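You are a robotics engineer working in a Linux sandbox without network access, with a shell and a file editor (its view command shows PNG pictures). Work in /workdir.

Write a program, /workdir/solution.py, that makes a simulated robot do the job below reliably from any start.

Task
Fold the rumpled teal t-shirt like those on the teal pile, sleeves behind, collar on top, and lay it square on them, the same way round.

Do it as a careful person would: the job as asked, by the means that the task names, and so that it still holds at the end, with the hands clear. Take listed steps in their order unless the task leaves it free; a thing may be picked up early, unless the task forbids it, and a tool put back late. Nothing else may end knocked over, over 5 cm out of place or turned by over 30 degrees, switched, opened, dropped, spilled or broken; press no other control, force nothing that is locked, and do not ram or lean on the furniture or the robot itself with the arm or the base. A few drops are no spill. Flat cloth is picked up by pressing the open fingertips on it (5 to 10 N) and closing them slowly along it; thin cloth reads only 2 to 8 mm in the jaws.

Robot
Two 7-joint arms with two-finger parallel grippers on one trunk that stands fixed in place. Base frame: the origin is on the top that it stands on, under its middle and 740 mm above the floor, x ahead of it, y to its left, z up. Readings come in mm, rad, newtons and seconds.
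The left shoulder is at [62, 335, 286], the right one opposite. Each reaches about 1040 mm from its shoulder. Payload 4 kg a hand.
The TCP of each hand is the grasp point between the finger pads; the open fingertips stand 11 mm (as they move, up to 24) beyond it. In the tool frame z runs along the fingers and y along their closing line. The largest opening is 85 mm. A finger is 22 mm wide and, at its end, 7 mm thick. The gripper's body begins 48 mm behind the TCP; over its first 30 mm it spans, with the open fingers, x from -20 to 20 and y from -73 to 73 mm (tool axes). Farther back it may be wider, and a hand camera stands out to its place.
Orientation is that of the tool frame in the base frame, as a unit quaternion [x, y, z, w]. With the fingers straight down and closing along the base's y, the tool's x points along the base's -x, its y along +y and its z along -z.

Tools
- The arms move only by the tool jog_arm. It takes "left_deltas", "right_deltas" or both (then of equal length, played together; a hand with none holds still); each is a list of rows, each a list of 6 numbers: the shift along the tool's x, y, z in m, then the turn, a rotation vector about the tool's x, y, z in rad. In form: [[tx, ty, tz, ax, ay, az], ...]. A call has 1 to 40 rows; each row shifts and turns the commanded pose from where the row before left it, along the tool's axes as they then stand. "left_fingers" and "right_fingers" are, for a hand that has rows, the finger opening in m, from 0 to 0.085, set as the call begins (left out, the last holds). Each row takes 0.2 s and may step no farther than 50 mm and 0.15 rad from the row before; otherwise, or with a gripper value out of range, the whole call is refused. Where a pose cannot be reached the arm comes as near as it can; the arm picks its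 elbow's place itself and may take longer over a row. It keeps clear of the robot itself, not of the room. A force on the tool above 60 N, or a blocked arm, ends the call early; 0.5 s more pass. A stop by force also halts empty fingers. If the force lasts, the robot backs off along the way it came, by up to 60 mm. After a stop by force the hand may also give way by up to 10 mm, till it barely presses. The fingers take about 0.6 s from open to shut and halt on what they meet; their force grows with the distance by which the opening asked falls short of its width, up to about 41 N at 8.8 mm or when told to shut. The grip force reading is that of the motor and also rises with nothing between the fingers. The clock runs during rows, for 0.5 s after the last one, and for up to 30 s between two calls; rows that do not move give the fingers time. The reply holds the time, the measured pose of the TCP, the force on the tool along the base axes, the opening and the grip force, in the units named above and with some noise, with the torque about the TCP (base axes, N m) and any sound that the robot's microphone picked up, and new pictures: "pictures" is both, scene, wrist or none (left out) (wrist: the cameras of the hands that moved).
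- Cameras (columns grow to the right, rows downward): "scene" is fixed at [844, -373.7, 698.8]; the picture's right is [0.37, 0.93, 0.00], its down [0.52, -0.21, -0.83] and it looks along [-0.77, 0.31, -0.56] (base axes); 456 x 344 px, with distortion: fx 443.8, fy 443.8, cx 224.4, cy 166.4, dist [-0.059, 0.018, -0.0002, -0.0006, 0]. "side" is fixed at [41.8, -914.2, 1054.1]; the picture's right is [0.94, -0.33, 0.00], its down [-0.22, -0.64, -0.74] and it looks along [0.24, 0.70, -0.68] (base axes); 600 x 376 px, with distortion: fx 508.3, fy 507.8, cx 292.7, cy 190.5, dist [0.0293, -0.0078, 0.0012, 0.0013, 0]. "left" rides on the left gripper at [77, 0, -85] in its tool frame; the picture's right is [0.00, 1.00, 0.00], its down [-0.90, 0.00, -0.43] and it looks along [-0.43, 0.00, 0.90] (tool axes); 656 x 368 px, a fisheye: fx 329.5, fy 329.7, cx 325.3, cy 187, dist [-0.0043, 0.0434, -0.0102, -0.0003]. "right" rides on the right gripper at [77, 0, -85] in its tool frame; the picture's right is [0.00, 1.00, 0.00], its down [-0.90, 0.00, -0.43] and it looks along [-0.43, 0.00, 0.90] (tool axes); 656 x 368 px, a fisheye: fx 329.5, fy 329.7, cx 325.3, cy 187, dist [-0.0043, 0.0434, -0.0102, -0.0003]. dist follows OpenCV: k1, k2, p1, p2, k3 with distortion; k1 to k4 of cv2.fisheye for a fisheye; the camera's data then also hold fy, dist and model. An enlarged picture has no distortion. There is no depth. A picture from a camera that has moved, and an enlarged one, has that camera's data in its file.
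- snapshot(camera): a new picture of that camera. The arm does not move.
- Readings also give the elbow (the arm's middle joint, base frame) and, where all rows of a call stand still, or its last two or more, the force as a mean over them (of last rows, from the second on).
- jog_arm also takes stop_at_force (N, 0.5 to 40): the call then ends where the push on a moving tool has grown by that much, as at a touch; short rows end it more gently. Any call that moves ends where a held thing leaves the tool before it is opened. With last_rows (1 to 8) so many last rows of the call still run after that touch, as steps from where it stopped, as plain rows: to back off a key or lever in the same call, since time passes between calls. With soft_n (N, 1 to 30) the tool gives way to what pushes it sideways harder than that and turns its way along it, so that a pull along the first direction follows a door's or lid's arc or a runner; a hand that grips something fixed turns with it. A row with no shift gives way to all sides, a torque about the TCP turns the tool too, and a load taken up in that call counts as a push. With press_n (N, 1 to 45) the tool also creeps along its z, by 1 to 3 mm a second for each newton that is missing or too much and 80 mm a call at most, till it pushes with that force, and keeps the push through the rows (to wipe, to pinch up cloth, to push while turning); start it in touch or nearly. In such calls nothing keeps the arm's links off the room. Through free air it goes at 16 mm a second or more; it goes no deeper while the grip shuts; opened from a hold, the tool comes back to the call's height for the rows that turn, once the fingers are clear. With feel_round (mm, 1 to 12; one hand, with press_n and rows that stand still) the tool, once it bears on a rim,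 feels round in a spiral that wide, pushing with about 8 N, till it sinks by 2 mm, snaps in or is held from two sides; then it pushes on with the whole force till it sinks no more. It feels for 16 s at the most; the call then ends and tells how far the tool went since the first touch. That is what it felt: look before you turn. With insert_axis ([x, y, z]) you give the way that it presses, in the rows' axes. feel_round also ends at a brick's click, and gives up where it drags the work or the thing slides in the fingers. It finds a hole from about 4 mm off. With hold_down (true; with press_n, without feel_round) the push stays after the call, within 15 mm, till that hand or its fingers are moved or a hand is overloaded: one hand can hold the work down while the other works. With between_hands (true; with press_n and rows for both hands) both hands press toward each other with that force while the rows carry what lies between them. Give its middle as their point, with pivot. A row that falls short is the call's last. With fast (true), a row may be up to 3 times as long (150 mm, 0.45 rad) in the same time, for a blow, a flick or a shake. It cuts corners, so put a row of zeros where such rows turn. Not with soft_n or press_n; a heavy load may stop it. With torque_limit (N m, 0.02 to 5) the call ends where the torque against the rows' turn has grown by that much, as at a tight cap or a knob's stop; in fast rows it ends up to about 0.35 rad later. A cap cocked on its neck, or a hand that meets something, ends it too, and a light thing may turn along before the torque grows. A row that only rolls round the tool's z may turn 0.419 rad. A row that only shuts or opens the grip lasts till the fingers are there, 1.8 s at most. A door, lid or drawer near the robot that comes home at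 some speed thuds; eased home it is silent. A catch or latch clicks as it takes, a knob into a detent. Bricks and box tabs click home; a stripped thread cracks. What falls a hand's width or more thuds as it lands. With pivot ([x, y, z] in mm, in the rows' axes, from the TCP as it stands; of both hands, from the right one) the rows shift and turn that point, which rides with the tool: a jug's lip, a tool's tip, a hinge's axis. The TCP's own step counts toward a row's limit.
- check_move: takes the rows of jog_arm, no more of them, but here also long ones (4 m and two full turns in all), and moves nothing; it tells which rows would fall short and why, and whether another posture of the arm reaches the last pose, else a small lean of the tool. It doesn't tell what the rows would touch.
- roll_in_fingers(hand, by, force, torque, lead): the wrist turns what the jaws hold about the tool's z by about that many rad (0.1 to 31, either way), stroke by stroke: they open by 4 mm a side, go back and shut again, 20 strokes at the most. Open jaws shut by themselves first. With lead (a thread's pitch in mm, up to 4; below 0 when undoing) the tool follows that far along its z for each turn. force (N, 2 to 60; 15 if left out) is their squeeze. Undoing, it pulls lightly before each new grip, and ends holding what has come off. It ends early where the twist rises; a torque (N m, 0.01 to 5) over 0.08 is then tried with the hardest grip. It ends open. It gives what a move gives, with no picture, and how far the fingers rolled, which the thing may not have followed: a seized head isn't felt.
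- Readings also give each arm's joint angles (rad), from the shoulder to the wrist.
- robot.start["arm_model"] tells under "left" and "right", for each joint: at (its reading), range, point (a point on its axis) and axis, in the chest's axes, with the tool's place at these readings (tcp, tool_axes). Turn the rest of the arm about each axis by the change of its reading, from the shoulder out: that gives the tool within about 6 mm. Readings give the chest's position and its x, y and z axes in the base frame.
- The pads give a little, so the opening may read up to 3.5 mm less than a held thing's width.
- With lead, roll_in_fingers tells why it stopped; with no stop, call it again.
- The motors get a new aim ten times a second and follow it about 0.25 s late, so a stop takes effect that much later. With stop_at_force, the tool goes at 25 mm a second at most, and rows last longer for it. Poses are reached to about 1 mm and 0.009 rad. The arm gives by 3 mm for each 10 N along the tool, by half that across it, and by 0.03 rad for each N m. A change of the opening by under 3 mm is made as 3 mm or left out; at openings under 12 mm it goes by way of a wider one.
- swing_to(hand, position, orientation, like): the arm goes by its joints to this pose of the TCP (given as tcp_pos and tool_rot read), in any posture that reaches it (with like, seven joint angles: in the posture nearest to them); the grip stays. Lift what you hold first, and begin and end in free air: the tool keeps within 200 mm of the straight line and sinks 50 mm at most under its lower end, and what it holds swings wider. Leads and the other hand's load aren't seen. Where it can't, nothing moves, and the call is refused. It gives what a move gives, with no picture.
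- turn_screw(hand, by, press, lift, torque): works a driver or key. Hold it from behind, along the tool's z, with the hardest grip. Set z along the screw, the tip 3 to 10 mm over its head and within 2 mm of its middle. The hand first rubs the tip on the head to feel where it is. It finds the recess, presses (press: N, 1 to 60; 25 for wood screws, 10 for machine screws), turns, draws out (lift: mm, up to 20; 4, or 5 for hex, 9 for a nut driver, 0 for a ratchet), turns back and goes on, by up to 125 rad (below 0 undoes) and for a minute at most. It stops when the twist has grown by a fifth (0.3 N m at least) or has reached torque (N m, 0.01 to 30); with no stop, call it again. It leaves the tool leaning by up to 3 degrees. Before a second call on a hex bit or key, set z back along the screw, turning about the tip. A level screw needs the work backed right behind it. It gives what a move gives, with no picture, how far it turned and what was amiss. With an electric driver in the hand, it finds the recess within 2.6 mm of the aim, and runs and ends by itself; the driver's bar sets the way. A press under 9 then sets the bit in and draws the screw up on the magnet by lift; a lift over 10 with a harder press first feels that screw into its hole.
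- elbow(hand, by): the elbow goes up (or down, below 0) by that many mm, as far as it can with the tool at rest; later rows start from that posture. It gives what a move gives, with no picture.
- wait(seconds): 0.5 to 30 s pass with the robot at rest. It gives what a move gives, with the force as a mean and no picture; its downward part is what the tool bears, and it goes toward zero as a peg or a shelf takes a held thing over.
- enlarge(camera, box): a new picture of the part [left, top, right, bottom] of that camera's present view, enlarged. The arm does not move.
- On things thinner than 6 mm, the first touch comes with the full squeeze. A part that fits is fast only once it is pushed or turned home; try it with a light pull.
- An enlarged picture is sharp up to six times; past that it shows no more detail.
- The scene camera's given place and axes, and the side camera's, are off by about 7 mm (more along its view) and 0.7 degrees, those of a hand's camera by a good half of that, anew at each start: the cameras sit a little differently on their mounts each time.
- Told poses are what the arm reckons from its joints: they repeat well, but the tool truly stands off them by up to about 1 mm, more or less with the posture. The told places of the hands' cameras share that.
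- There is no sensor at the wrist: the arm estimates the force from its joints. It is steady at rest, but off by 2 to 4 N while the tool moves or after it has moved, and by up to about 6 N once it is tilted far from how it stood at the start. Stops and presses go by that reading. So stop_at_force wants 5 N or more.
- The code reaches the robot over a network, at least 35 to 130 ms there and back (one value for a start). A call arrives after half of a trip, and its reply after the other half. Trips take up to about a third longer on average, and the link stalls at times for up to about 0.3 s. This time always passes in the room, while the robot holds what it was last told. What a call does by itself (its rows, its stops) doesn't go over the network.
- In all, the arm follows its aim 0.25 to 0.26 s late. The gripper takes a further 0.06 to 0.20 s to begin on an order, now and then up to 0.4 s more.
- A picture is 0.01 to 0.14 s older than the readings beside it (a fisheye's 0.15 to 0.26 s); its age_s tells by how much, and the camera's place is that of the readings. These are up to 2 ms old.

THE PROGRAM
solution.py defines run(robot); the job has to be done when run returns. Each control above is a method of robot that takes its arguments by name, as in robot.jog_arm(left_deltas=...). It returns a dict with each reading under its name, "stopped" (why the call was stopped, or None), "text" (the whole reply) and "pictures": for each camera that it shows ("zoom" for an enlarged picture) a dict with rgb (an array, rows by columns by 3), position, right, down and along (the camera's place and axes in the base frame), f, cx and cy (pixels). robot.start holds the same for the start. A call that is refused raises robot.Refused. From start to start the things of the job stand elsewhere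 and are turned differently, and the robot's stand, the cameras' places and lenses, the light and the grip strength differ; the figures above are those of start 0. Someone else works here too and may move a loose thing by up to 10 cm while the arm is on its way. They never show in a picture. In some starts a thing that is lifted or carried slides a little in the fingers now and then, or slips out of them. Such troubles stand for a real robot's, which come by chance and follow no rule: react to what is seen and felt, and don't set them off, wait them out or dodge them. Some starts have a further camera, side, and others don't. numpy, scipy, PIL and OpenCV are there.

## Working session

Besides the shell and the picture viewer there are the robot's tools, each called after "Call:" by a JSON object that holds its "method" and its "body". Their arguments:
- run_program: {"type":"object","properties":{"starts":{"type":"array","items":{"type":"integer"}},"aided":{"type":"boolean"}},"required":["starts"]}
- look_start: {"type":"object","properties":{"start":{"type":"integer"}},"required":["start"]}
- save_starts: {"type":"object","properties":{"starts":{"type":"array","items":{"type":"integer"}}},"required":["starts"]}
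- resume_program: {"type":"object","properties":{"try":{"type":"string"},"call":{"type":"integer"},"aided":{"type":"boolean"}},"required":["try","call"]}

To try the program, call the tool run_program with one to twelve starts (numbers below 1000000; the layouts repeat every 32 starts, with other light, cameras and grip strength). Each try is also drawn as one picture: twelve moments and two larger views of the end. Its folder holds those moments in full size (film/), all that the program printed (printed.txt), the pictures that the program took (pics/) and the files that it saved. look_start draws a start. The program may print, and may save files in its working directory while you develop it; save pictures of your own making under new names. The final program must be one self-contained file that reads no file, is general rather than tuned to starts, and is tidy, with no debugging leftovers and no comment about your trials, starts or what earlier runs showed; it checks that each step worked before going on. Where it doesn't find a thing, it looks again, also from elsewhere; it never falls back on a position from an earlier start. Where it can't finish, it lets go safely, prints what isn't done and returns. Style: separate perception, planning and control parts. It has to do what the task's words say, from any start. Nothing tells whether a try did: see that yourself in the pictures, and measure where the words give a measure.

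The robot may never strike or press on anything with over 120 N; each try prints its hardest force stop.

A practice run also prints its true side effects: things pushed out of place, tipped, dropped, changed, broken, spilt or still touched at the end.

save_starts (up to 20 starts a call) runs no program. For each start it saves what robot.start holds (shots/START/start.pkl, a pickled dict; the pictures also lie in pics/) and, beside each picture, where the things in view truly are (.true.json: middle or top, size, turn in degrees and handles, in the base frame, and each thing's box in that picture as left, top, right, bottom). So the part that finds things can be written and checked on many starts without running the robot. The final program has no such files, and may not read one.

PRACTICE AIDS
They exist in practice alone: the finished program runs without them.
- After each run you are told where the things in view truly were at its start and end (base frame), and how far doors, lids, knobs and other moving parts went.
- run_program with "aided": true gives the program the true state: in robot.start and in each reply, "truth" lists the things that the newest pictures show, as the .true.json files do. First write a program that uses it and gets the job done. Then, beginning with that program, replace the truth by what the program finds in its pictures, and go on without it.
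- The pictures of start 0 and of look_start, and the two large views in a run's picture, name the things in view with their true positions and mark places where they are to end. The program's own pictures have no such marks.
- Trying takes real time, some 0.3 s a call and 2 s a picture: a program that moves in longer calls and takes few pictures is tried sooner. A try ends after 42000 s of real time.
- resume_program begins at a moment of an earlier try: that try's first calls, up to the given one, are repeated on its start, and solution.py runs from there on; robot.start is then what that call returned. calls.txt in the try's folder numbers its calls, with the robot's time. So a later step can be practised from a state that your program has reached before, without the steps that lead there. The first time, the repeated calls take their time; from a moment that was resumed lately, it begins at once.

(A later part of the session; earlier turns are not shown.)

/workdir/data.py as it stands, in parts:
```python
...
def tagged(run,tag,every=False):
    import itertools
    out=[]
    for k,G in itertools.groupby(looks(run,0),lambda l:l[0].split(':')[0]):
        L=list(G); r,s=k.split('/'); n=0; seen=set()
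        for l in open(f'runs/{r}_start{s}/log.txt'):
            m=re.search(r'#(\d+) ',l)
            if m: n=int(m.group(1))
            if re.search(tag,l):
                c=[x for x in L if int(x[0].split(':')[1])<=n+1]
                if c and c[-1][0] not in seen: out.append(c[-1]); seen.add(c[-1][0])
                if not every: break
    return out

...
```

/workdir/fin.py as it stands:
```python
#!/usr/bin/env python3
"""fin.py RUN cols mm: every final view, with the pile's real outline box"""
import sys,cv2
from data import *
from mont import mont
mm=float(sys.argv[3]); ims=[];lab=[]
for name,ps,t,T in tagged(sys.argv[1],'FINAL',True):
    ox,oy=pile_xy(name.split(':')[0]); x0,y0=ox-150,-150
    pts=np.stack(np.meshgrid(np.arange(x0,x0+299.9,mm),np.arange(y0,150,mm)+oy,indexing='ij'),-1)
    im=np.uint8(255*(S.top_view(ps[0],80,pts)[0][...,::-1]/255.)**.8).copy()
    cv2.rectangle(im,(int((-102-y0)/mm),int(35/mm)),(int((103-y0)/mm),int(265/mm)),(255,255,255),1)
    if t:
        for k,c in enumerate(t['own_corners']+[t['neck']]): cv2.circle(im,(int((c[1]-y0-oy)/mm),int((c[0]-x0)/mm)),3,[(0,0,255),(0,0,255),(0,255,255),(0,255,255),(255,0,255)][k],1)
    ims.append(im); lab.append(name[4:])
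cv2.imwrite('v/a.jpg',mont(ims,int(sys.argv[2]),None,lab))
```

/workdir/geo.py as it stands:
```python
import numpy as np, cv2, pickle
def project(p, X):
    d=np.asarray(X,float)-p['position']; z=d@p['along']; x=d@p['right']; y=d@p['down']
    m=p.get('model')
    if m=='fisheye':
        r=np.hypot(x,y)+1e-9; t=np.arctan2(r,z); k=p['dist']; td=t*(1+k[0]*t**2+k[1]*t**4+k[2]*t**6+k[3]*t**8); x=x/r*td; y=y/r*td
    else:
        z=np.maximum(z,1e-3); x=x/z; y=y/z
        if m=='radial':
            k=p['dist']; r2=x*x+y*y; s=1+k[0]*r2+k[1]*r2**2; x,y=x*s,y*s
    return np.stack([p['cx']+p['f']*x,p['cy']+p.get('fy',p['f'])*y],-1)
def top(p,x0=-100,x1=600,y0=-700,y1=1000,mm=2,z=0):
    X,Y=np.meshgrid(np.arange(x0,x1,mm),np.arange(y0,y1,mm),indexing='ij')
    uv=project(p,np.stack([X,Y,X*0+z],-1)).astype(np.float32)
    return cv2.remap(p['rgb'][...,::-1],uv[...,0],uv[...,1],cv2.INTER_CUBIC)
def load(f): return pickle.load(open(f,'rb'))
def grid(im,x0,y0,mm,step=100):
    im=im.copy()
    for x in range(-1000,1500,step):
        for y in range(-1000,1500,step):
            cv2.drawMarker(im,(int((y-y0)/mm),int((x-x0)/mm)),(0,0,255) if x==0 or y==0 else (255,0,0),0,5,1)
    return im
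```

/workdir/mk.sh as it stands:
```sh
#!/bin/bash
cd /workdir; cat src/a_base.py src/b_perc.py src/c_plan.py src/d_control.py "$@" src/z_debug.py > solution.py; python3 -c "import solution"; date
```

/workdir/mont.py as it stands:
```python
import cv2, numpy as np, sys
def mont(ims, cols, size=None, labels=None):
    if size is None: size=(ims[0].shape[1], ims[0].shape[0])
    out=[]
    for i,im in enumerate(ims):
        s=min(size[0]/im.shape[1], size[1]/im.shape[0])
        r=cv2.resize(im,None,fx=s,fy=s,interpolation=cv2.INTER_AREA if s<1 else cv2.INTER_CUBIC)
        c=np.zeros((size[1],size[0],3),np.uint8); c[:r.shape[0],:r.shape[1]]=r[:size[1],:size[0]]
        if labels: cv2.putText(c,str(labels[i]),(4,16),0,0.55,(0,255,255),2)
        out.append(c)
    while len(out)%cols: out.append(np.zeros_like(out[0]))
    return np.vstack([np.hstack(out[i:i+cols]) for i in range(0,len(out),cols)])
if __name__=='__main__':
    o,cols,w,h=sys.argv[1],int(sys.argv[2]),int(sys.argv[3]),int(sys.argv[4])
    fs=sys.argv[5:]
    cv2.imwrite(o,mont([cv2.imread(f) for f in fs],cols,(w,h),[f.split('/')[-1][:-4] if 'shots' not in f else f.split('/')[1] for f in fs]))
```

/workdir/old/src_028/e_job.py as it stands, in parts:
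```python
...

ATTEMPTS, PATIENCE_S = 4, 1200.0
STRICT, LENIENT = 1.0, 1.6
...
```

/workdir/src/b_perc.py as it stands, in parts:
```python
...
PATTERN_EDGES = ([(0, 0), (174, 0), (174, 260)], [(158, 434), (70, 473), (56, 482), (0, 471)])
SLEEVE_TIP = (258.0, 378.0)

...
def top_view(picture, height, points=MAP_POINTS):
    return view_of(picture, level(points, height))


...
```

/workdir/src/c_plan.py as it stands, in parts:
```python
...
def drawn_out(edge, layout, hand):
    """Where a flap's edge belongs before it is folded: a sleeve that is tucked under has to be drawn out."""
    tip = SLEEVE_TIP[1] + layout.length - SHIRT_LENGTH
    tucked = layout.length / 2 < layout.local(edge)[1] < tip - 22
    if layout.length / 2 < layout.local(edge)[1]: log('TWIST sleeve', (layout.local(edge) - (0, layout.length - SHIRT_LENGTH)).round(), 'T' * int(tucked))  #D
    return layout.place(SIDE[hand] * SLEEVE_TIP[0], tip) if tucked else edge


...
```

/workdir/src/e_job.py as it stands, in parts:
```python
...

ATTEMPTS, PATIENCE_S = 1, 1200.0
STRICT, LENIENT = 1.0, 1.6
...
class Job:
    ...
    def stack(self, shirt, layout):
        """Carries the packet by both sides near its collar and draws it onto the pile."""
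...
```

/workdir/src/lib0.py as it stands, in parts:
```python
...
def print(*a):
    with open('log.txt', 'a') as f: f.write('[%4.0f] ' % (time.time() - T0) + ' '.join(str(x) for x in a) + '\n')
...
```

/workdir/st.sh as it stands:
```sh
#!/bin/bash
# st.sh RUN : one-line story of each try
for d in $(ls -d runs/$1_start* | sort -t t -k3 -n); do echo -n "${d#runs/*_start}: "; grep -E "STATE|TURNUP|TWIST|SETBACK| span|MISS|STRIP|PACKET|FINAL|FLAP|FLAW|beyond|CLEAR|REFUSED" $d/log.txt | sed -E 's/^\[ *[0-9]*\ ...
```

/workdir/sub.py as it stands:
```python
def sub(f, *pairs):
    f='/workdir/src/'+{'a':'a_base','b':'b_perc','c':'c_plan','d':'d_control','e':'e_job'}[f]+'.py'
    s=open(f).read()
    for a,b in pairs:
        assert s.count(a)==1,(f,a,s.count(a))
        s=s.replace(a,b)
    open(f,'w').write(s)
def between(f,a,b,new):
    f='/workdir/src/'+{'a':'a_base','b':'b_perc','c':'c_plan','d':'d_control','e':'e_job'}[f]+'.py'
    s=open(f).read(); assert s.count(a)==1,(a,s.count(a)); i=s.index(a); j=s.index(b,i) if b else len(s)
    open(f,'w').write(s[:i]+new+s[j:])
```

View /workdir/v/a.jpg

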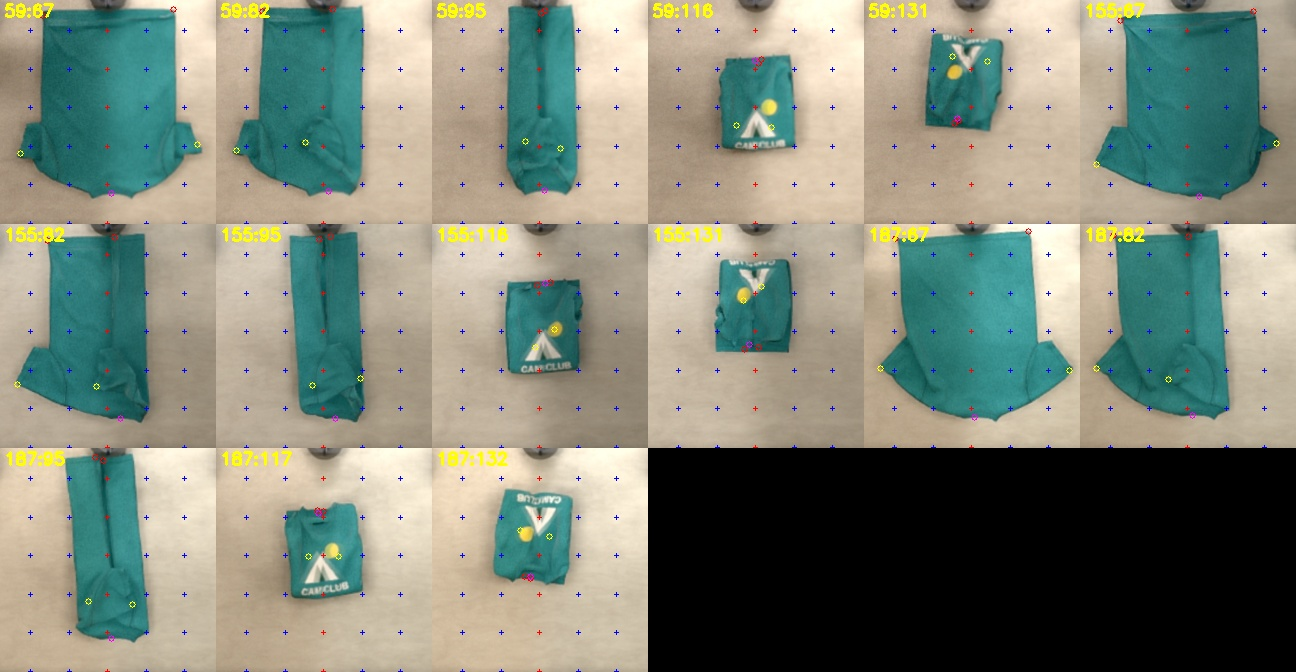

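```bash
cd /workdir && python3 - <<'E'
from sub import *
sub('c', ("< tip - 22", "< tip - 40"))
sub('a', ("import itertools","import itertools"))
sub('b', ("SLEEVE_TIP = (258.0, 378.0)", "SLEEVE_TIP = (245.0, 378.0)"))
sub('e', ("ATTEMPTS, PATIENCE_S = 1,", "ATTEMPTS, PATIENCE_S = 4,"))
E
./mk.sh src/e_job.py
```

```text
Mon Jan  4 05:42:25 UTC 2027
```

Call:
{"method": "run_program", "body": {"starts": [32,33,35,36,38,41,42,43,44,45,46,47]}}

```text
start 32: the program ran to its end; ended at 300 s after 144 calls; force stops 0; side effects: none; picture: runs/032_start32/film.png
truly, at the start (base frame, mm): teal t-shirt middle [222.0, -108.0, 33.0], its own corners (two of the hem, then the upper outer ends) [[233.0, -58.0, 35.0], [249.0, -77.0, 1.0], [227.0, -148.0, 1.0], [163.0, -3.0, 11.0]], the middle of its top edge [160.0, -121.0, 2.0], 17% lying open
truly, at the end (base frame, mm): teal t-shirt middle [255.0, 618.0, 74.0], its own corners (two of the hem, then the upper outer ends) [[130.0, 601.0, 74.0], [135.0, 645.0, 74.0], [242.0, 663.0, 72.0], [282.0, 618.0, 75.0]], the middle of its top edge [137.0, 618.0, 78.0], 27% lying open; folded teal t-shirt middle [245.0, 618.0, 52.0], turned 90.0 degrees; folded teal t-shirt middle [240.0, 623.0, 31.0], turned 91.0 degrees

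start 33: the program ran to its end; ended at 292 s after 143 calls; force stops 0; side effects: none; picture: runs/032_start33/film.png
truly, at the start (base frame, mm): teal t-shirt middle [268.0, -201.0, 33.0], its own corners (two of the hem, then the upper outer ends) [[305.0, -166.0, 35.0], [308.0, -191.0, 1.0], [250.0, -237.0, 1.0], [278.0, -81.0, 11.0]], the middle of its top edge [209.0, -177.0, 2.0], 17% lying open
truly, at the end (base frame, mm): teal t-shirt middle [255.0, 521.0, 75.0], its own corners (two of the hem, then the upper outer ends) [[125.0, 493.0, 66.0], [132.0, 552.0, 67.0], [266.0, 582.0, 71.0], [265.0, 476.0, 71.0]], the middle of its top edge [140.0, 521.0, 64.0], 27% lying open; folded teal t-shirt middle [243.0, 517.0, 52.0], turned 90.0 degrees; folded teal t-shirt middle [239.0, 522.0, 31.0], turned 91.0 degrees

start 35: the program ran to its end; ended at 293 s after 144 calls; force stops 0; side effects: none; picture: runs/032_start35/film.png
truly, at the start (base frame, mm): teal t-shirt middle [266.0, -59.0, 33.0], its own corners (two of the hem, then the upper outer ends) [[281.0, -9.0, 35.0], [296.0, -29.0, 1.0], [269.0, -99.0, 1.0], [214.0, 49.0, 11.0]], the middle of its top edge [204.0, -68.0, 2.0], 17% lying open
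truly, at the end (base frame, mm): teal t-shirt middle [251.0, 614.0, 75.0], its own corners (two of the hem, then the upper outer ends) [[134.0, 583.0, 67.0], [131.0, 649.0, 69.0], [284.0, 644.0, 74.0], [287.0, 566.0, 74.0]], the middle of its top edge [131.0, 607.0, 64.0], 26% lying open; folded teal t-shirt middle [245.0, 617.0, 52.0], turned 90.0 degrees; folded teal t-shirt middle [240.0, 622.0, 31.0], turned 91.0 degrees

start 36: the program ran to its end; ended at 321 s after 157 calls; force stops 0; side effects: none; picture: runs/032_start36/film.png
truly, at the start (base frame, mm): teal t-shirt middle [229.0, -99.0, 33.0], its own corners (two of the hem, then the upper outer ends) [[269.0, -66.0, 35.0], [270.0, -91.0, 1.0], [209.0, -134.0, 1.0], [247.0, 20.0, 11.0]], the middle of its top edge [172.0, -71.0, 2.0], 18% lying open
truly, at the end (base frame, mm): teal t-shirt middle [258.0, 621.0, 74.0], its own corners (two of the hem, then the upper outer ends) [[128.0, 595.0, 74.0], [139.0, 639.0, 76.0], [280.0, 684.0, 71.0], [287.0, 586.0, 71.0]], the middle of its top edge [139.0, 622.0, 70.0], 27% lying open; folded teal t-shirt middle [242.0, 617.0, 52.0], turned 90.0 degrees; folded teal t-shirt middle [240.0, 623.0, 31.0], turned 91.0 degrees

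start 38: the program ran to its end; ended at 302 s after 144 calls; force stops 0; side effects: none; picture: runs/032_start38/film.png
truly, at the start (base frame, mm): teal t-shirt middle [307.0, -50.0, 33.0], its own corners (two of the hem, then the upper outer ends) [[332.0, -5.0, 35.0], [342.0, -28.0, 1.0], [300.0, -90.0, 1.0], [281.0, 67.0, 11.0]], the middle of its top edge [244.0, -44.0, 2.0], 17% lying open
truly, at the end (base frame, mm): teal t-shirt middle [253.0, 619.0, 75.0], its own corners (two of the hem, then the upper outer ends) [[148.0, 597.0, 69.0], [155.0, 633.0, 74.0], [274.0, 673.0, 71.0], [269.0, 581.0, 71.0]], the middle of its top edge [130.0, 612.0, 64.0], 27% lying open; folded teal t-shirt middle [245.0, 617.0, 52.0], turned 90.0 degrees; folded teal t-shirt middle [240.0, 622.0, 31.0], turned 91.0 degrees

start 41: the program ran to its end; ended at 315 s after 157 calls; force stops 0; side effects: none; picture: runs/032_start41/film.png
truly, at the start (base frame, mm): teal t-shirt middle [219.0, 62.0, 33.0], its own corners (two of the hem, then the upper outer ends) [[250.0, 104.0, 35.0], [257.0, 80.0, 1.0], [208.0, 23.0, 1.0], [207.0, 182.0, 11.0]], the middle of its top edge [157.0, 75.0, 2.0], 18% lying open
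truly, at the end (base frame, mm): teal t-shirt middle [251.0, 714.0, 75.0], its own corners (two of the hem, then the upper outer ends) [[140.0, 687.0, 67.0], [143.0, 717.0, 71.0], [288.0, 748.0, 74.0], [277.0, 664.0, 70.0]], the middle of its top edge [131.0, 724.0, 70.0], 26% lying open; folded teal t-shirt middle [245.0, 717.0, 52.0], turned 90.0 degrees; folded teal t-shirt middle [240.0, 722.0, 31.0], turned 91.0 degrees

start 42: the program ran to its end; ended at 299 s after 143 calls; force stops 0; side effects: none; picture: runs/032_start42/film.png
truly, at the start (base frame, mm): teal t-shirt middle [267.0, -173.0, 33.0], its own corners (two of the hem, then the upper outer ends) [[278.0, -123.0, 35.0], [294.0, -141.0, 1.0], [273.0, -213.0, 1.0], [207.0, -69.0, 11.0]], the middle of its top edge [206.0, -187.0, 2.0], 17% lying open
truly, at the end (base frame, mm): teal t-shirt middle [257.0, 520.0, 75.0], its own corners (two of the hem, then the upper outer ends) [[133.0, 487.0, 67.0], [148.0, 535.0, 67.0], [282.0, 559.0, 70.0], [300.0, 507.0, 75.0]], the middle of its top edge [139.0, 513.0, 78.0], 26% lying open; folded teal t-shirt middle [241.0, 515.0, 52.0], turned 90.0 degrees; folded teal t-shirt middle [238.0, 521.0, 31.0], turned 91.0 degrees

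start 43: the program ran to its end; ended at 300 s after 143 calls; force stops 0; side effects: none; picture: runs/032_start43/film.png
truly, at the start (base frame, mm): teal t-shirt middle [249.0, -121.0, 33.0], its own corners (two of the hem, then the upper outer ends) [[269.0, -73.0, 35.0], [282.0, -95.0, 1.0], [247.0, -161.0, 1.0], [211.0, -7.0, 11.0]], the middle of its top edge [186.0, -122.0, 2.0], 17% lying open
truly, at the end (base frame, mm): teal t-shirt middle [249.0, 615.0, 74.0], its own corners (two of the hem, then the upper outer ends) [[126.0, 595.0, 74.0], [137.0, 629.0, 72.0], [277.0, 675.0, 71.0], [278.0, 594.0, 76.0]], the middle of its top edge [132.0, 618.0, 73.0], 26% lying open; folded teal t-shirt middle [245.0, 617.0, 52.0], turned 90.0 degrees; folded teal t-shirt middle [240.0, 623.0, 31.0], turned 91.0 degrees

start 44: the program ran to its end; ended at 296 s after 143 calls; force stops 0; side effects: none; picture: runs/032_start44/film.png
truly, at the start (base frame, mm): teal t-shirt middle [290.0, -109.0, 33.0], its own corners (two of the hem, then the upper outer ends) [[322.0, -68.0, 35.0], [328.0, -93.0, 1.0], [277.0, -147.0, 1.0], [283.0, 11.0, 11.0]], the middle of its top edge [228.0, -93.0, 2.0], 17% lying open
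truly, at the end (base frame, mm): teal t-shirt middle [256.0, 619.0, 75.0], its own corners (two of the hem, then the upper outer ends) [[140.0, 601.0, 71.0], [143.0, 623.0, 69.0], [258.0, 678.0, 73.0], [275.0, 584.0, 71.0]], the middle of its top edge [134.0, 614.0, 71.0], 26% lying open; folded teal t-shirt middle [245.0, 617.0, 52.0], turned 90.0 degrees; folded teal t-shirt middle [240.0, 623.0, 31.0], turned 91.0 degrees

start 45: the program ran to its end; ended at 309 s after 143 calls; force stops 0; side effects: none; picture: runs/032_start45/film.png
truly, at the start (base frame, mm): teal t-shirt middle [326.0, -21.0, 33.0], its own corners (two of the hem, then the upper outer ends) [[354.0, 22.0, 35.0], [362.0, -1.0, 1.0], [318.0, -61.0, 1.0], [306.0, 97.0, 11.0]], the middle of its top edge [263.0, -13.0, 2.0], 18% lying open
truly, at the end (base frame, mm): teal t-shirt middle [252.0, 725.0, 76.0], its own corners (two of the hem, then the upper outer ends) [[131.0, 701.0, 76.0], [145.0, 734.0, 71.0], [262.0, 753.0, 77.0], [277.0, 672.0, 71.0]], the middle of its top edge [132.0, 709.0, 77.0], 26% lying open; folded teal t-shirt middle [244.0, 718.0, 52.0], turned 90.0 degrees; folded teal t-shirt middle [239.0, 723.0, 31.0], turned 91.0 degrees

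start 46: the program ran to its end; ended at 61 s after 27 calls; force stops 0; side effects: pressed on veranda screen with the arm or base; picture: runs/032_start46/film.png
truly, at the start (base frame, mm): teal t-shirt middle [207.0, -13.0, 33.0], its own corners (two of the hem, then the upper outer ends) [[214.0, 38.0, 35.0], [232.0, 20.0, 1.0], [216.0, -53.0, 1.0], [139.0, 85.0, 11.0]], the middle of its top edge [147.0, -32.0, 2.0], 18% lying open
truly, at the end (base frame, mm): teal t-shirt middle [207.0, -13.0, 33.0], its own corners (two of the hem, then the upper outer ends) [[214.0, 38.0, 35.0], [232.0, 20.0, 1.0], [216.0, -53.0, 1.0], [139.0, 85.0, 11.0]], the middle of its top edge [147.0, -32.0, 2.0], 18% lying open
Not done: the teal t-shirt does not lie neatly folded on its pile (no table edge was found to run across in front of the robot).

start 47: the program ran to its end; ended at 302 s after 144 calls; force stops 0; side effects: none; picture: runs/032_start47/film.png
truly, at the start (base frame, mm): teal t-shirt middle [283.0, 38.0, 33.0], its own corners (two of the hem, then the upper outer ends) [[308.0, 83.0, 35.0], [318.0, 60.0, 1.0], [276.0, -2.0, 1.0], [257.0, 155.0, 11.0]], the middle of its top edge [220.0, 43.0, 2.0], 17% lying open
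truly, at the end (base frame, mm): teal t-shirt middle [250.0, 721.0, 75.0], its own corners (two of the hem, then the upper outer ends) [[125.0, 693.0, 70.0], [136.0, 736.0, 73.0], [272.0, 743.0, 70.0], [287.0, 694.0, 71.0]], the middle of its top edge [132.0, 711.0, 70.0], 27% lying open; folded teal t-shirt middle [245.0, 718.0, 52.0], turned 90.0 degrees; folded teal t-shirt middle [240.0, 724.0, 31.0], turned 91.0 degrees
```

```bash
cd /workdir && ./st.sh 032 | cut -c1-360; ./fin.py 032 4 0.9
```

```text
32: he dr s534 st h336,-0 LAID(a169 m1.2 x42 0.7° 354x482 p0) Fl TWIST sleeve [218. 392.] Fr TWIST sleeve [-232. 387.] STRIP(0.0° 186x481 .94) PACKET(0.4° 200x234 .90) FINAL(2.7° 210x236 .85) off [-2. 0.1] beyond [ 0.3 0.2 -0.4 2.4] height 84.0 54.0 creases 80.0 248.0 emblem [ 3.7 -1.3] 
33: he dr s539 st h338,-0 LAID(a167 m0.8 x45 -0.4° 352x482 p0) Fl TWIST sleeve [218. 395.] Fr TWIST sleeve [-235. 386.] STRIP(-0.6° 190x477 .93) PACKET(-0.7° 199x237 .90) FINAL(-1.0° 218x230 .86) off [-0.4 1. ] beyond [ 6.2 -2. 1.6 0.5] height 77.0 51.0 creases 152.0 192.0 emblem [0.6 3.5] 
35: he dr s517 st h334,-1 LAID(a164 m0.9 x54 -1.3° 347x481 p0) Fl TWIST sleeve [228. 389.] Fr TWIST sleeve [-228. 379.] STRIP(-0.9° 192x474 .92) PACKET(-2.9° 203x233 .93) FINAL(1.9° 209x235 .91) off [-2.9 -4.5] beyond [-5. -1. 3. 6.2] height 80.0 51.0 creases 1272.0 304.0 emblem [ 1.6 -10.4] 
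36: he dr s570 st s536 re h334,-1 LAID(a164 m0.9 x53 0.7° 352x481 p0) Fl TWIST sleeve [219. 376.] Fr TWIST sleeve [-227. 357.] STRIP(0.6° 193x474 .93) PACKET(1.4° 201x230 .90) FINAL(0.0° 210x231 .87) off [ 0.5 -1. ] beyond [-0.9 1.3 0.9 0.3] height 81.0 54.0 creases 244.0 128.0 emblem [5.4 6.4] 
38: he dr s538 st h339,0 LAID(a162 m1.2 x68 -1.5° 349x468 p0) Fl TWIST sleeve [228. 397.] Fr TWIST sleeve [-259. 382.] STRIP(-0.7° 190x454 .94) PACKET(-5.6° 206x245 .87) FINAL(2.3° 213x236 .91) off [ 1.6 -2. ] beyond [-1. 4.8 4.9 3.1] height 80.0 53.0 creases 468.0 268.0 emblem [ 8.8 -17.4] 
41: he dr s570 st s554 re h334,1 LAID(a160 m1.2 x64 -1.4° 347x482 p0) Fl TWIST sleeve [232. 385.] Fr TWIST sleeve [-219. 395.] STRIP(0.0° 188x464 .93) PACKET(0.0° 204x237 .92) FINAL(-0.7° 210x229 .92) off [-2. 0.6] beyond [-1. -2.9 -1.1 2.2] height 83.0 55.0 creases 236.0 228.0 emblem [ 7.8 -9.1] 
42: he dr s527 st h334,0 LAID(a169 m1.3 x52 3.5° 354x482 p0) Fl TWIST sleeve [231. 378.] Fr TWIST sleeve [-264. 357.] STRIP(3.8° 185x471 .92) PACKET(3.0° 195x231 .90) FINAL(2.7° 202x227 .86) off [ 0.9 -1.7] beyond [-3. 1.8 -4.6 -5.4] height 86.0 53.0 creases 392.0 184.0 emblem [-0.2 9.9] 
43: he dr s535 st h334,0 LAID(a158 m1.2 x74 -1.3° 350x482 p0) Fl TWIST sleeve [224. 379.] Fr TWIST sleeve [-234. 384.] STRIP(0.0° 188x449 .95) PACKET(-2.0° 198x227 .95) FINAL(-4.4° 207x234 .90) off [-5.9 -3.2] beyond [-2.4 -2.6 2.2 12.3] height 88.0 57.0 creases 188.0 208.0 emblem [-8.3 -2.6] 
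44: he dr s536 st h338,0 LAID(a166 m1.1 x54 -1.2° 352x482 p0) Fl TWIST sleeve [228. 390.] Fr TWIST sleeve [-227. 383.] STRIP(-1.1° 185x478 .92) PACKET(-1.7° 198x240 .91) FINAL(1.7° 213x227 .90) off [-1.5 -0.4] beyond [ 0.8 -3.6 1.7 -0.2] height 85.0 57.0 creases 44.0 144.0 emblem [ 9.7 -9.5] 
45: he dr s543 st h338,-0 LAID(a164 m1.1 x57 -2.7° 352x480 p0) Fl TWIST sleeve [226. 392.] Fr TWIST sleeve [-235. 384.] STRIP(-2.3° 189x463 .93) PACKET(-3.8° 196x241 .92) FINAL(0.0° 214x237 .86) off [-3.4 5.1] beyond [ 6.9 -0.5 -3.4 7.7] height 81.0 55.0 creases 552.0 216.0 emblem [0.4 0.9] 
46: 
47: he dr s550 st h340,4 LAID(a162 m1.1 x68 -1.8° 349x475 p0) Fl TWIST sleeve [235. 389.] Fr TWIST sleeve [-262. 364.] STRIP(-1.0° 194x457 .94) PACKET(0.0° 202x232 .94) FINAL(0.3° 218x234 .88) off [-3.5 3.8] beyond [ 7. -2.6 -1.1 4.9] height 85.0 56.0 creases 116.0 240.0 emblem [ 8.4 -10. ] 
```

View /workdir/v/a.jpg

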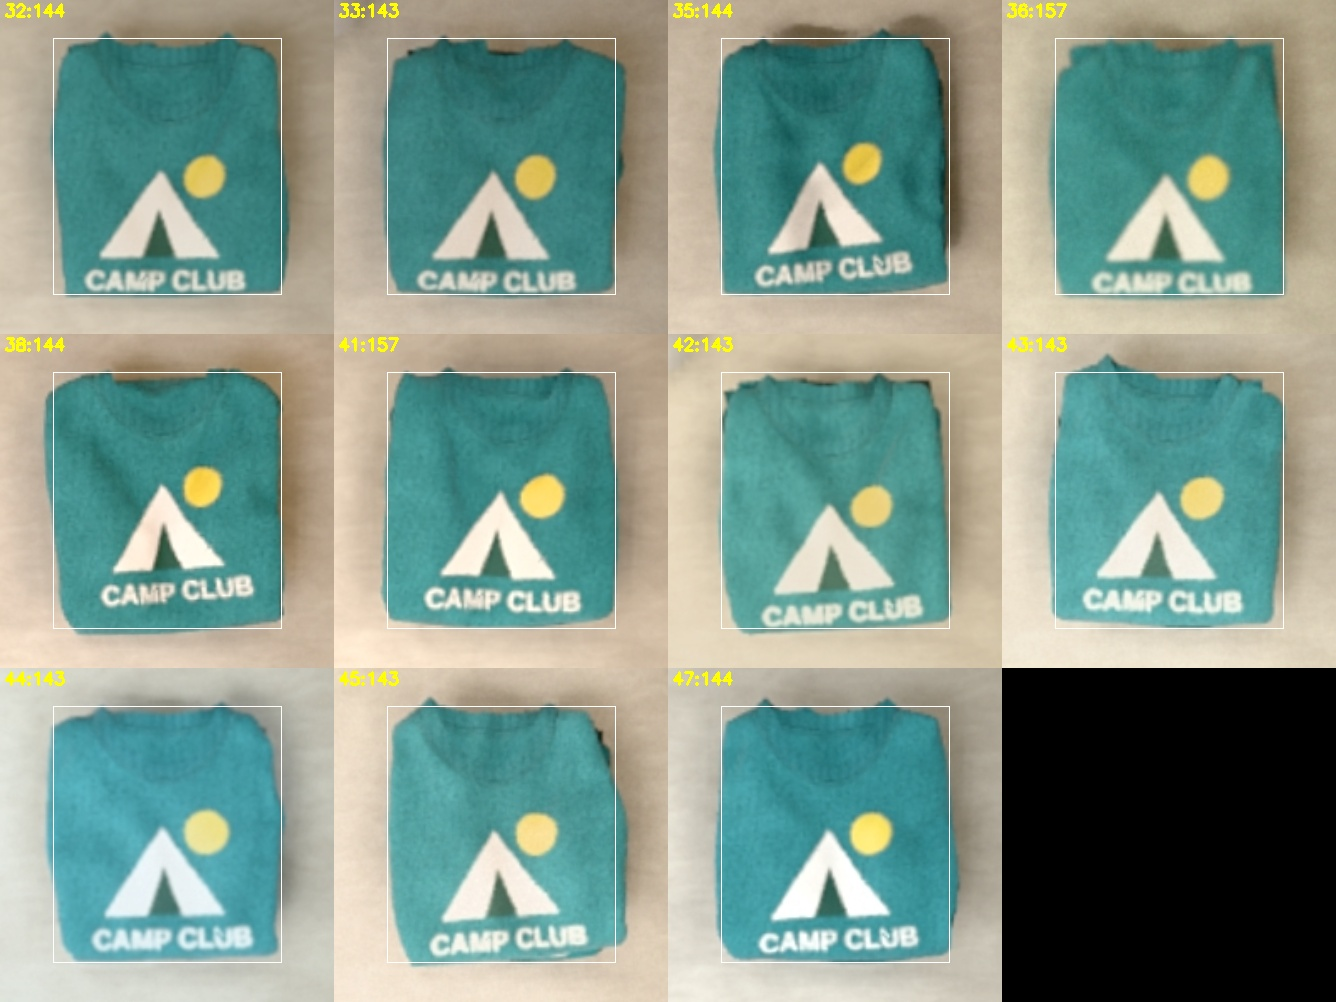

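View /workdir/runs/032_start46/film.png

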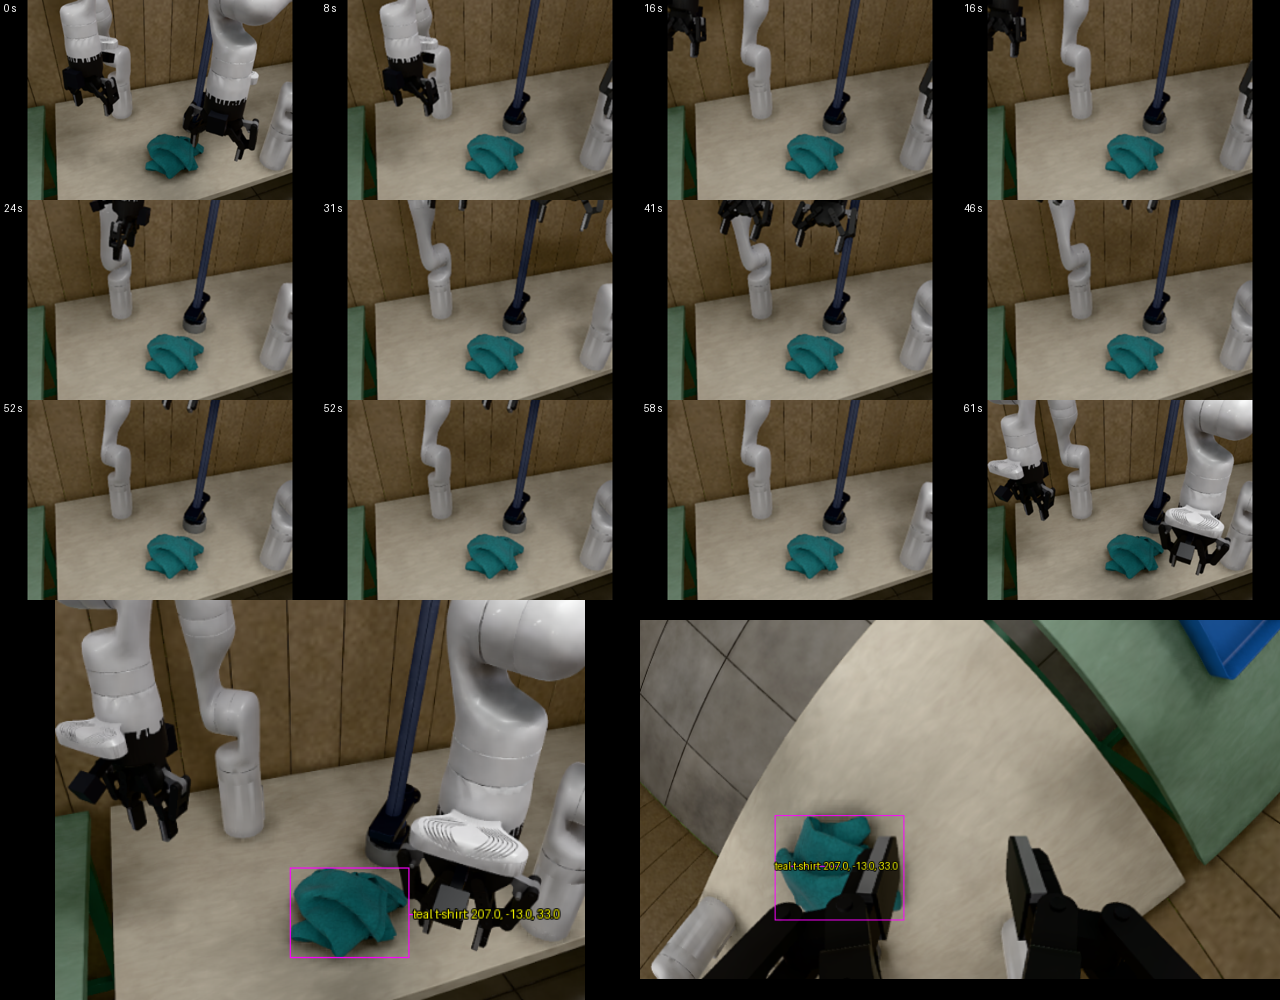

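```bash
cd /workdir && cut -c1-260 runs/032_start46/log.txt
```

```text
[   6]   #1 swing_to t=8.2 | l [400,330,450] F[-3,1,2] w85.0 q[-6,-11,-5,93,-1,78,2] e[-18,326,699] | r [438,-144,348] F[0,1,0] w85.0 q[-3,20,-42,80,13,85,141] e[197,-345,684] 
[  12]   #2 swing_to t=16.0 | l [400,330,450] F[-3,1,3] w85.0 q[-6,-11,-5,93,-1,78,2] e[-18,327,699] | r [400,-329,450] F[0,3,-1] w85.0 q[-7,-10,-5,93,-1,78,2] e[-18,-326,699] 
[  14]   #3 jog_arm t=18.6 | l [230,600,479] F[-2,0,0] w85.0 q[-14,-6,50,81,-9,97,63] e[17,327,705] | r [331,-150,301] F[0,1,0] w85.0 q[16,4,-18,104,1,72,85] e[90,-327,706] 
[  20]   #6 jog_arm t=23.7 | l [280,560,329] F[-1,0,2] w85.0 q[-19,-4,19,107,9,71,-65] e[34,327,706] | r [301,-130,451] F[0,3,-1] w85.0 q[75,4,32,77,6,104,-122] e[74,-302,706] 
[  25]   #9 jog_arm t=27.9 | l [330,249,300] F[-1,0,1] w85.0 q[19,-3,3,110,0,72,104] e[45,341,706] | r [330,-249,280] F[-1,3,0] w85.0 q[63,-3,45,114,3,68,-20] e[57,-351,706] 
[  29]   #12 jog_arm t=31.4 | l [245,150,551] F[-4,1,0] w85.0 q[-30,-26,-37,74,-17,105,-15] e[-106,243,663] | r [246,-150,551] F[-1,1,-2] w85.0 q[73,-13,6,75,19,106,-60] e[38,-423,696] 
[  33]   #15 jog_arm t=33.1 | l [320,151,501] F[-3,0,1] w85.0 q[-44,-42,-35,95,-28,81,3] e[-147,138,598] | r [320,-149,501] F[-1,2,0] w85.0 q[72,-16,2,96,36,86,-68] e[29,-442,690] 
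[  37]   #18 jog_arm t=35.4 | l [320,102,501] F[-2,0,1] w85.0 q[-48,-43,-41,91,-30,83,-2] e[-142,119,589] | r [333,-183,497] F[-1,2,0] w85.0 q[72,-19,6,98,37,85,-64] e[24,-461,684] stopped in row 2 (right hand): the arm was blocked (forearm on something outsid
[  37]       NOTE the right forearm leant on something, up to 156 N
[  41]   #19 swing_to t=41.1 | l [321,30,500] F[-4,2,1] w85.0 q[56,0,-21,83,37,87,-75] e[64,334,707] | r [332,-183,497] F[-1,2,0] w85.0 q[72,-19,6,98,37,85,-64] e[24,-461,684] 
[  42]   #20 swing_to t=42.5 | l [320,30,500] F[-3,1,1] w85.0 q[56,0,-21,83,37,87,-75] e[64,335,707] | r [334,-194,492] F[-1,3,0] w85.0 q[67,-20,5,99,34,84,-59] e[9,-461,682] stopped (right hand): the arm was blocked (forearm on something outside); the command
[  42]       NOTE the right forearm leant on something, up to 50 N
[  42]       NOTE stopped (right hand): the arm was blocked (forearm on something outside); the commanded pose is now the measured one
[  46]   #23 jog_arm t=44.2 | l [320,30,500] F[-3,0,1] w45.1 q[56,0,-21,83,37,87,-75] e[64,335,707] | r [334,-194,492] F[-1,3,0] w45.1 q[67,-20,5,99,34,84,-59] e[9,-461,682] 
[  48]   #24 jog_arm t=46.3 | l [320,30,600] F[-3,1,0] w45.1 q[58,5,-22,59,40,104,-65] e[82,307,705] | r [334,-195,593] F[-2,3,-1] w45.1 q[67,-15,6,76,34,99,-49] e[22,-433,692] 
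[  52]   #25 swing_to t=52.0 | l [320,30,600] F[-3,1,0] w45.1 q[58,5,-22,59,40,104,-65] e[82,307,705] | r [246,-559,550] F[1,4,-2] w45.1 q[-6,-13,42,72,-4,103,48] e[-33,-327,696] 
[  57]   #26 swing_to t=58.5 | l [245,560,550] F[-2,1,-1] w45.1 q[-6,-13,42,72,-4,103,48] e[-32,327,696] | r [246,-559,550] F[1,4,-2] w45.1 q[-6,-13,42,72,-4,103,48] e[-32,-327,696] 
[  59]   #27 jog_arm t=61.2 | l [441,201,322] F[-2,1,0] w45.1 q[10,13,-11,89,3,78,-21] e[156,318,695] | r [440,-203,319] F[-1,2,-2] w45.1 q[10,13,-10,89,3,78,-21] e[156,-318,695] 
```

```bash
cd /workdir && ls runs/032_start46 runs/032_start46/pics shots | head -80; cat lk2.py; ls runs | grep -E 'start(14|46)$'
```

```text
runs/032_start46:
c004.pkl
c005.pkl
c007.pkl
c008.pkl
c010.pkl
c011.pkl
c013.pkl
c014.pkl
c016.pkl
c017.pkl
c021.pkl
c022.pkl
calls.txt
film
film.png
log.txt
pics
printed.txt
solution.py

runs/032_start46/pics:
000_left.json
000_left.png
000_right.json
000_right.png
000_scene.json
000_scene.png
000_side.json
000_side.png
006_left.json
006_left.png
007_right.json
007_right.png
010_left.json
010_left.png
011_right.json
011_right.png
013_left.json
013_left.png
014_right.json
014_right.png
017_left.json
017_left.png
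018_right.json
018_right.png
020_left.json
020_left.png
021_right.json
021_right.png
026_left.json
026_left.png
027_right.json
027_right.png

shots:
0
1
10
11
12
13
14
15
16
17
18
19
2
3
4
5
6
7
8
9
#!/usr/bin/env python3
"""lk2.py RUN cols mm TAG [x0 x1 y0 y1 z] [all]: the look just before a log line with TAG"""
import sys,cv2,itertools,re
from data import *
from mont import mont
from geo import grid
run=sys.argv[1]; cols=int(sys.argv[2]); mm=float(sys.argv[3]); tag=sys.argv[4]
x0,x1,y0,y1,z=map(float,sys.argv[5:10]) if len(sys.argv)>5 else (10,560,-300,300,5)
ims=[];lab=[]
for name,ps,t,_ in tagged(run,tag,len(sys.argv)>10):
    pts=np.stack(np.meshgrid(np.arange(x0,x1,mm),np.arange(y0,y1,mm),indexing='ij'),-1); a=0;w=1e-9
    for p in ps:
        rgb,seen=S.top_view(p,z,pts); tr=(seen+1e-9)*np.exp(-np.minimum(np.sum((pts-p['position'][:2])**2,-1)/120**2,15))+1e-20; a=a+rgb*tr[...,None]; w=w*1+tr
    im=np.float32(a/(w-1e-9)[...,None])[...,::-1]; im=grid(np.uint8(255*(im/255)**0.8).copy(),x0,y0,mm)
    if t:
        for k,c in enumerate(t['own_corners']+[t['neck']]): cv2.circle(im,(int((c[1]-y0)/mm),int((c[0]-x0)/mm)),3,[(0,0,255),(0,0,255),(0,255,255),(0,255,255),(255,0,255)][k],1)
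    ims.append(im); lab.append(name[4:])
cv2.imwrite('v/a.jpg',mont(ims,cols,None,lab))
024_start14
025_start14
032_start46
```

Call:
{"method": "save_starts", "body": {"starts": [14,46,78,110,142,174]}}

```text
shots/14: start.pkl, pics/000_scene.true.json, pics/000_right.true.json, pics/000_left.true.json, pics/000_side.true.json
shots/46: start.pkl, pics/000_scene.true.json, pics/000_right.true.json, pics/000_left.true.json, pics/000_side.true.json
shots/78: start.pkl, pics/000_scene.true.json, pics/000_right.true.json, pics/000_left.true.json, pics/000_side.true.json
shots/110: start.pkl, pics/000_scene.true.json, pics/000_right.true.json, pics/000_left.true.json, pics/000_side.true.json
shots/142: start.pkl, pics/000_scene.true.json, pics/000_right.true.json, pics/000_left.true.json, pics/000_side.true.json
shots/174: start.pkl, pics/000_scene.true.json, pics/000_right.true.json, pics/000_left.true.json, pics/000_side.true.json
```

```bash
cd /workdir && cat geo.py | head -40; cat > t14.py <<'E'
import pickle,cv2,numpy as np,glob,solution as S
from geo import grid
from mont import mont
ps=[p for f in sorted(glob.glob('runs/032_start46/c*.pkl')) for p in pickle.load(open(f,'rb'))['pictures'].values()]
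x0,x1,y0,y1,mm=-900,900,-900,1100,2.5
pts=np.stack(np.meshgrid(np.arange(x0,x1,mm),np.arange(y0,y1,mm),indexing='ij'),-1); a=0;w=0
for p in ps:
    rgb,seen=S.top_view(p,0,pts); tr=(seen+1e-9)*np.exp(-np.minimum(np.sum((pts-p['position'][:2])**2,-1)/250**2,15))+1e-20; a=a+rgb*tr[...,None]; w=w+tr
im=np.float32(a/w[...,None])[...,::-1]; im=grid(np.uint8(255*(im/255)**0.8).copy(),x0,y0,mm)
s=cv2.imread('runs/032_start46/pics/000_side.png'); s2=cv2.imread('runs/032_start46/pics/000_scene.png')
r=np.zeros((im.shape[0],600,3),np.uint8); r[:376]=s[:376,:600]; r[376:376+344,:456]=s2[:344,:456]
cv2.imwrite('v/a.jpg',np.hstack([im,r]))
for k in (14,46,78):
    st=pickle.load(open(f'shots/{k}/start.pkl','rb')); print(k,[st[h+'_tcp_pos'] for h in S.HANDS],[st[h+'_elbow'] for h in S.HANDS],list(st['pictures']), st['pictures']['scene']['position'], st['pictures']['side']['position'])
E
python3 t14.py; cat shots/14/pics/000_side.true.json | head -c 1500
```

```text
import numpy as np, cv2, pickle
def project(p, X):
    d=np.asarray(X,float)-p['position']; z=d@p['along']; x=d@p['right']; y=d@p['down']
    m=p.get('model')
    if m=='fisheye':
        r=np.hypot(x,y)+1e-9; t=np.arctan2(r,z); k=p['dist']; td=t*(1+k[0]*t**2+k[1]*t**4+k[2]*t**6+k[3]*t**8); x=x/r*td; y=y/r*td
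    else:
        z=np.maximum(z,1e-3); x=x/z; y=y/z
        if m=='radial':
            k=p['dist']; r2=x*x+y*y; s=1+k[0]*r2+k[1]*r2**2; x,y=x*s,y*s
    return np.stack([p['cx']+p['f']*x,p['cy']+p.get('fy',p['f'])*y],-1)
def top(p,x0=-100,x1=600,y0=-700,y1=1000,mm=2,z=0):
    X,Y=np.meshgrid(np.arange(x0,x1,mm),np.arange(y0,y1,mm),indexing='ij')
    uv=project(p,np.stack([X,Y,X*0+z],-1)).astype(np.float32)
    return cv2.remap(p['rgb'][...,::-1],uv[...,0],uv[...,1],cv2.INTER_CUBIC)
def load(f): return pickle.load(open(f,'rb'))
def grid(im,x0,y0,mm,step=100):
    im=im.copy()
    for x in range(-1000,1500,step):
        for y in range(-1000,1500,step):
            cv2.drawMarker(im,(int((y-y0)/mm),int((x-x0)/mm)),(0,0,255) if x==0 or y==0 else (255,0,0),0,5,1)
    return im
14 [[425.6, 175.7, 335.5], [497.5, -218.7, 265.5]] [[164.1, 343.0, 693.8], [253.0, -400.9, 653.0]] ['scene', 'right', 'left', 'side'] [ 876.4 -226.   760.2] [498.3 551.6 760.2]
46 [[427.0, 170.8, 334.0], [436.9, -144.0, 348.6]] [[167.0, 340.0, 693.1], [196.1, -345.2, 683.9]] ['scene', 'right', 'left', 'side'] [831.2 222.  713.7] [-372.2  680.6  870.6]
78 [[477.4, 259.6, 271.6], [432.1, -157.6, 262.3]] [[197.0, 359.0, 682.0], [208.9, -349.9, 679.0]] ['scene', 'right', 'left', 'side'] [-166.7  670.1 1082.8] [744.4 368.3 822.2]
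{"time_s": 0.0, "things": [{"name": "teal t-shirt", "centre": [208.0, -13.0, 33.0], "corners": [[258.0, 77.0, 36.0], [116.0, 80.0, 12.0], [123.0, -103.0, 2.0], [307.0, -73.0, 9.0]], "top_z": 92.0, "own_corners": [[214.0, 38.0, 35.0], [232.0, 21.0, 1.0], [217.0, -52.0, 1.0], [139.0, 86.0, 11.0]], "lies_open": 0.18, "neck": [147.0, -32.0, 2.0], "box": [167, 241, 298, 330]}]}
```

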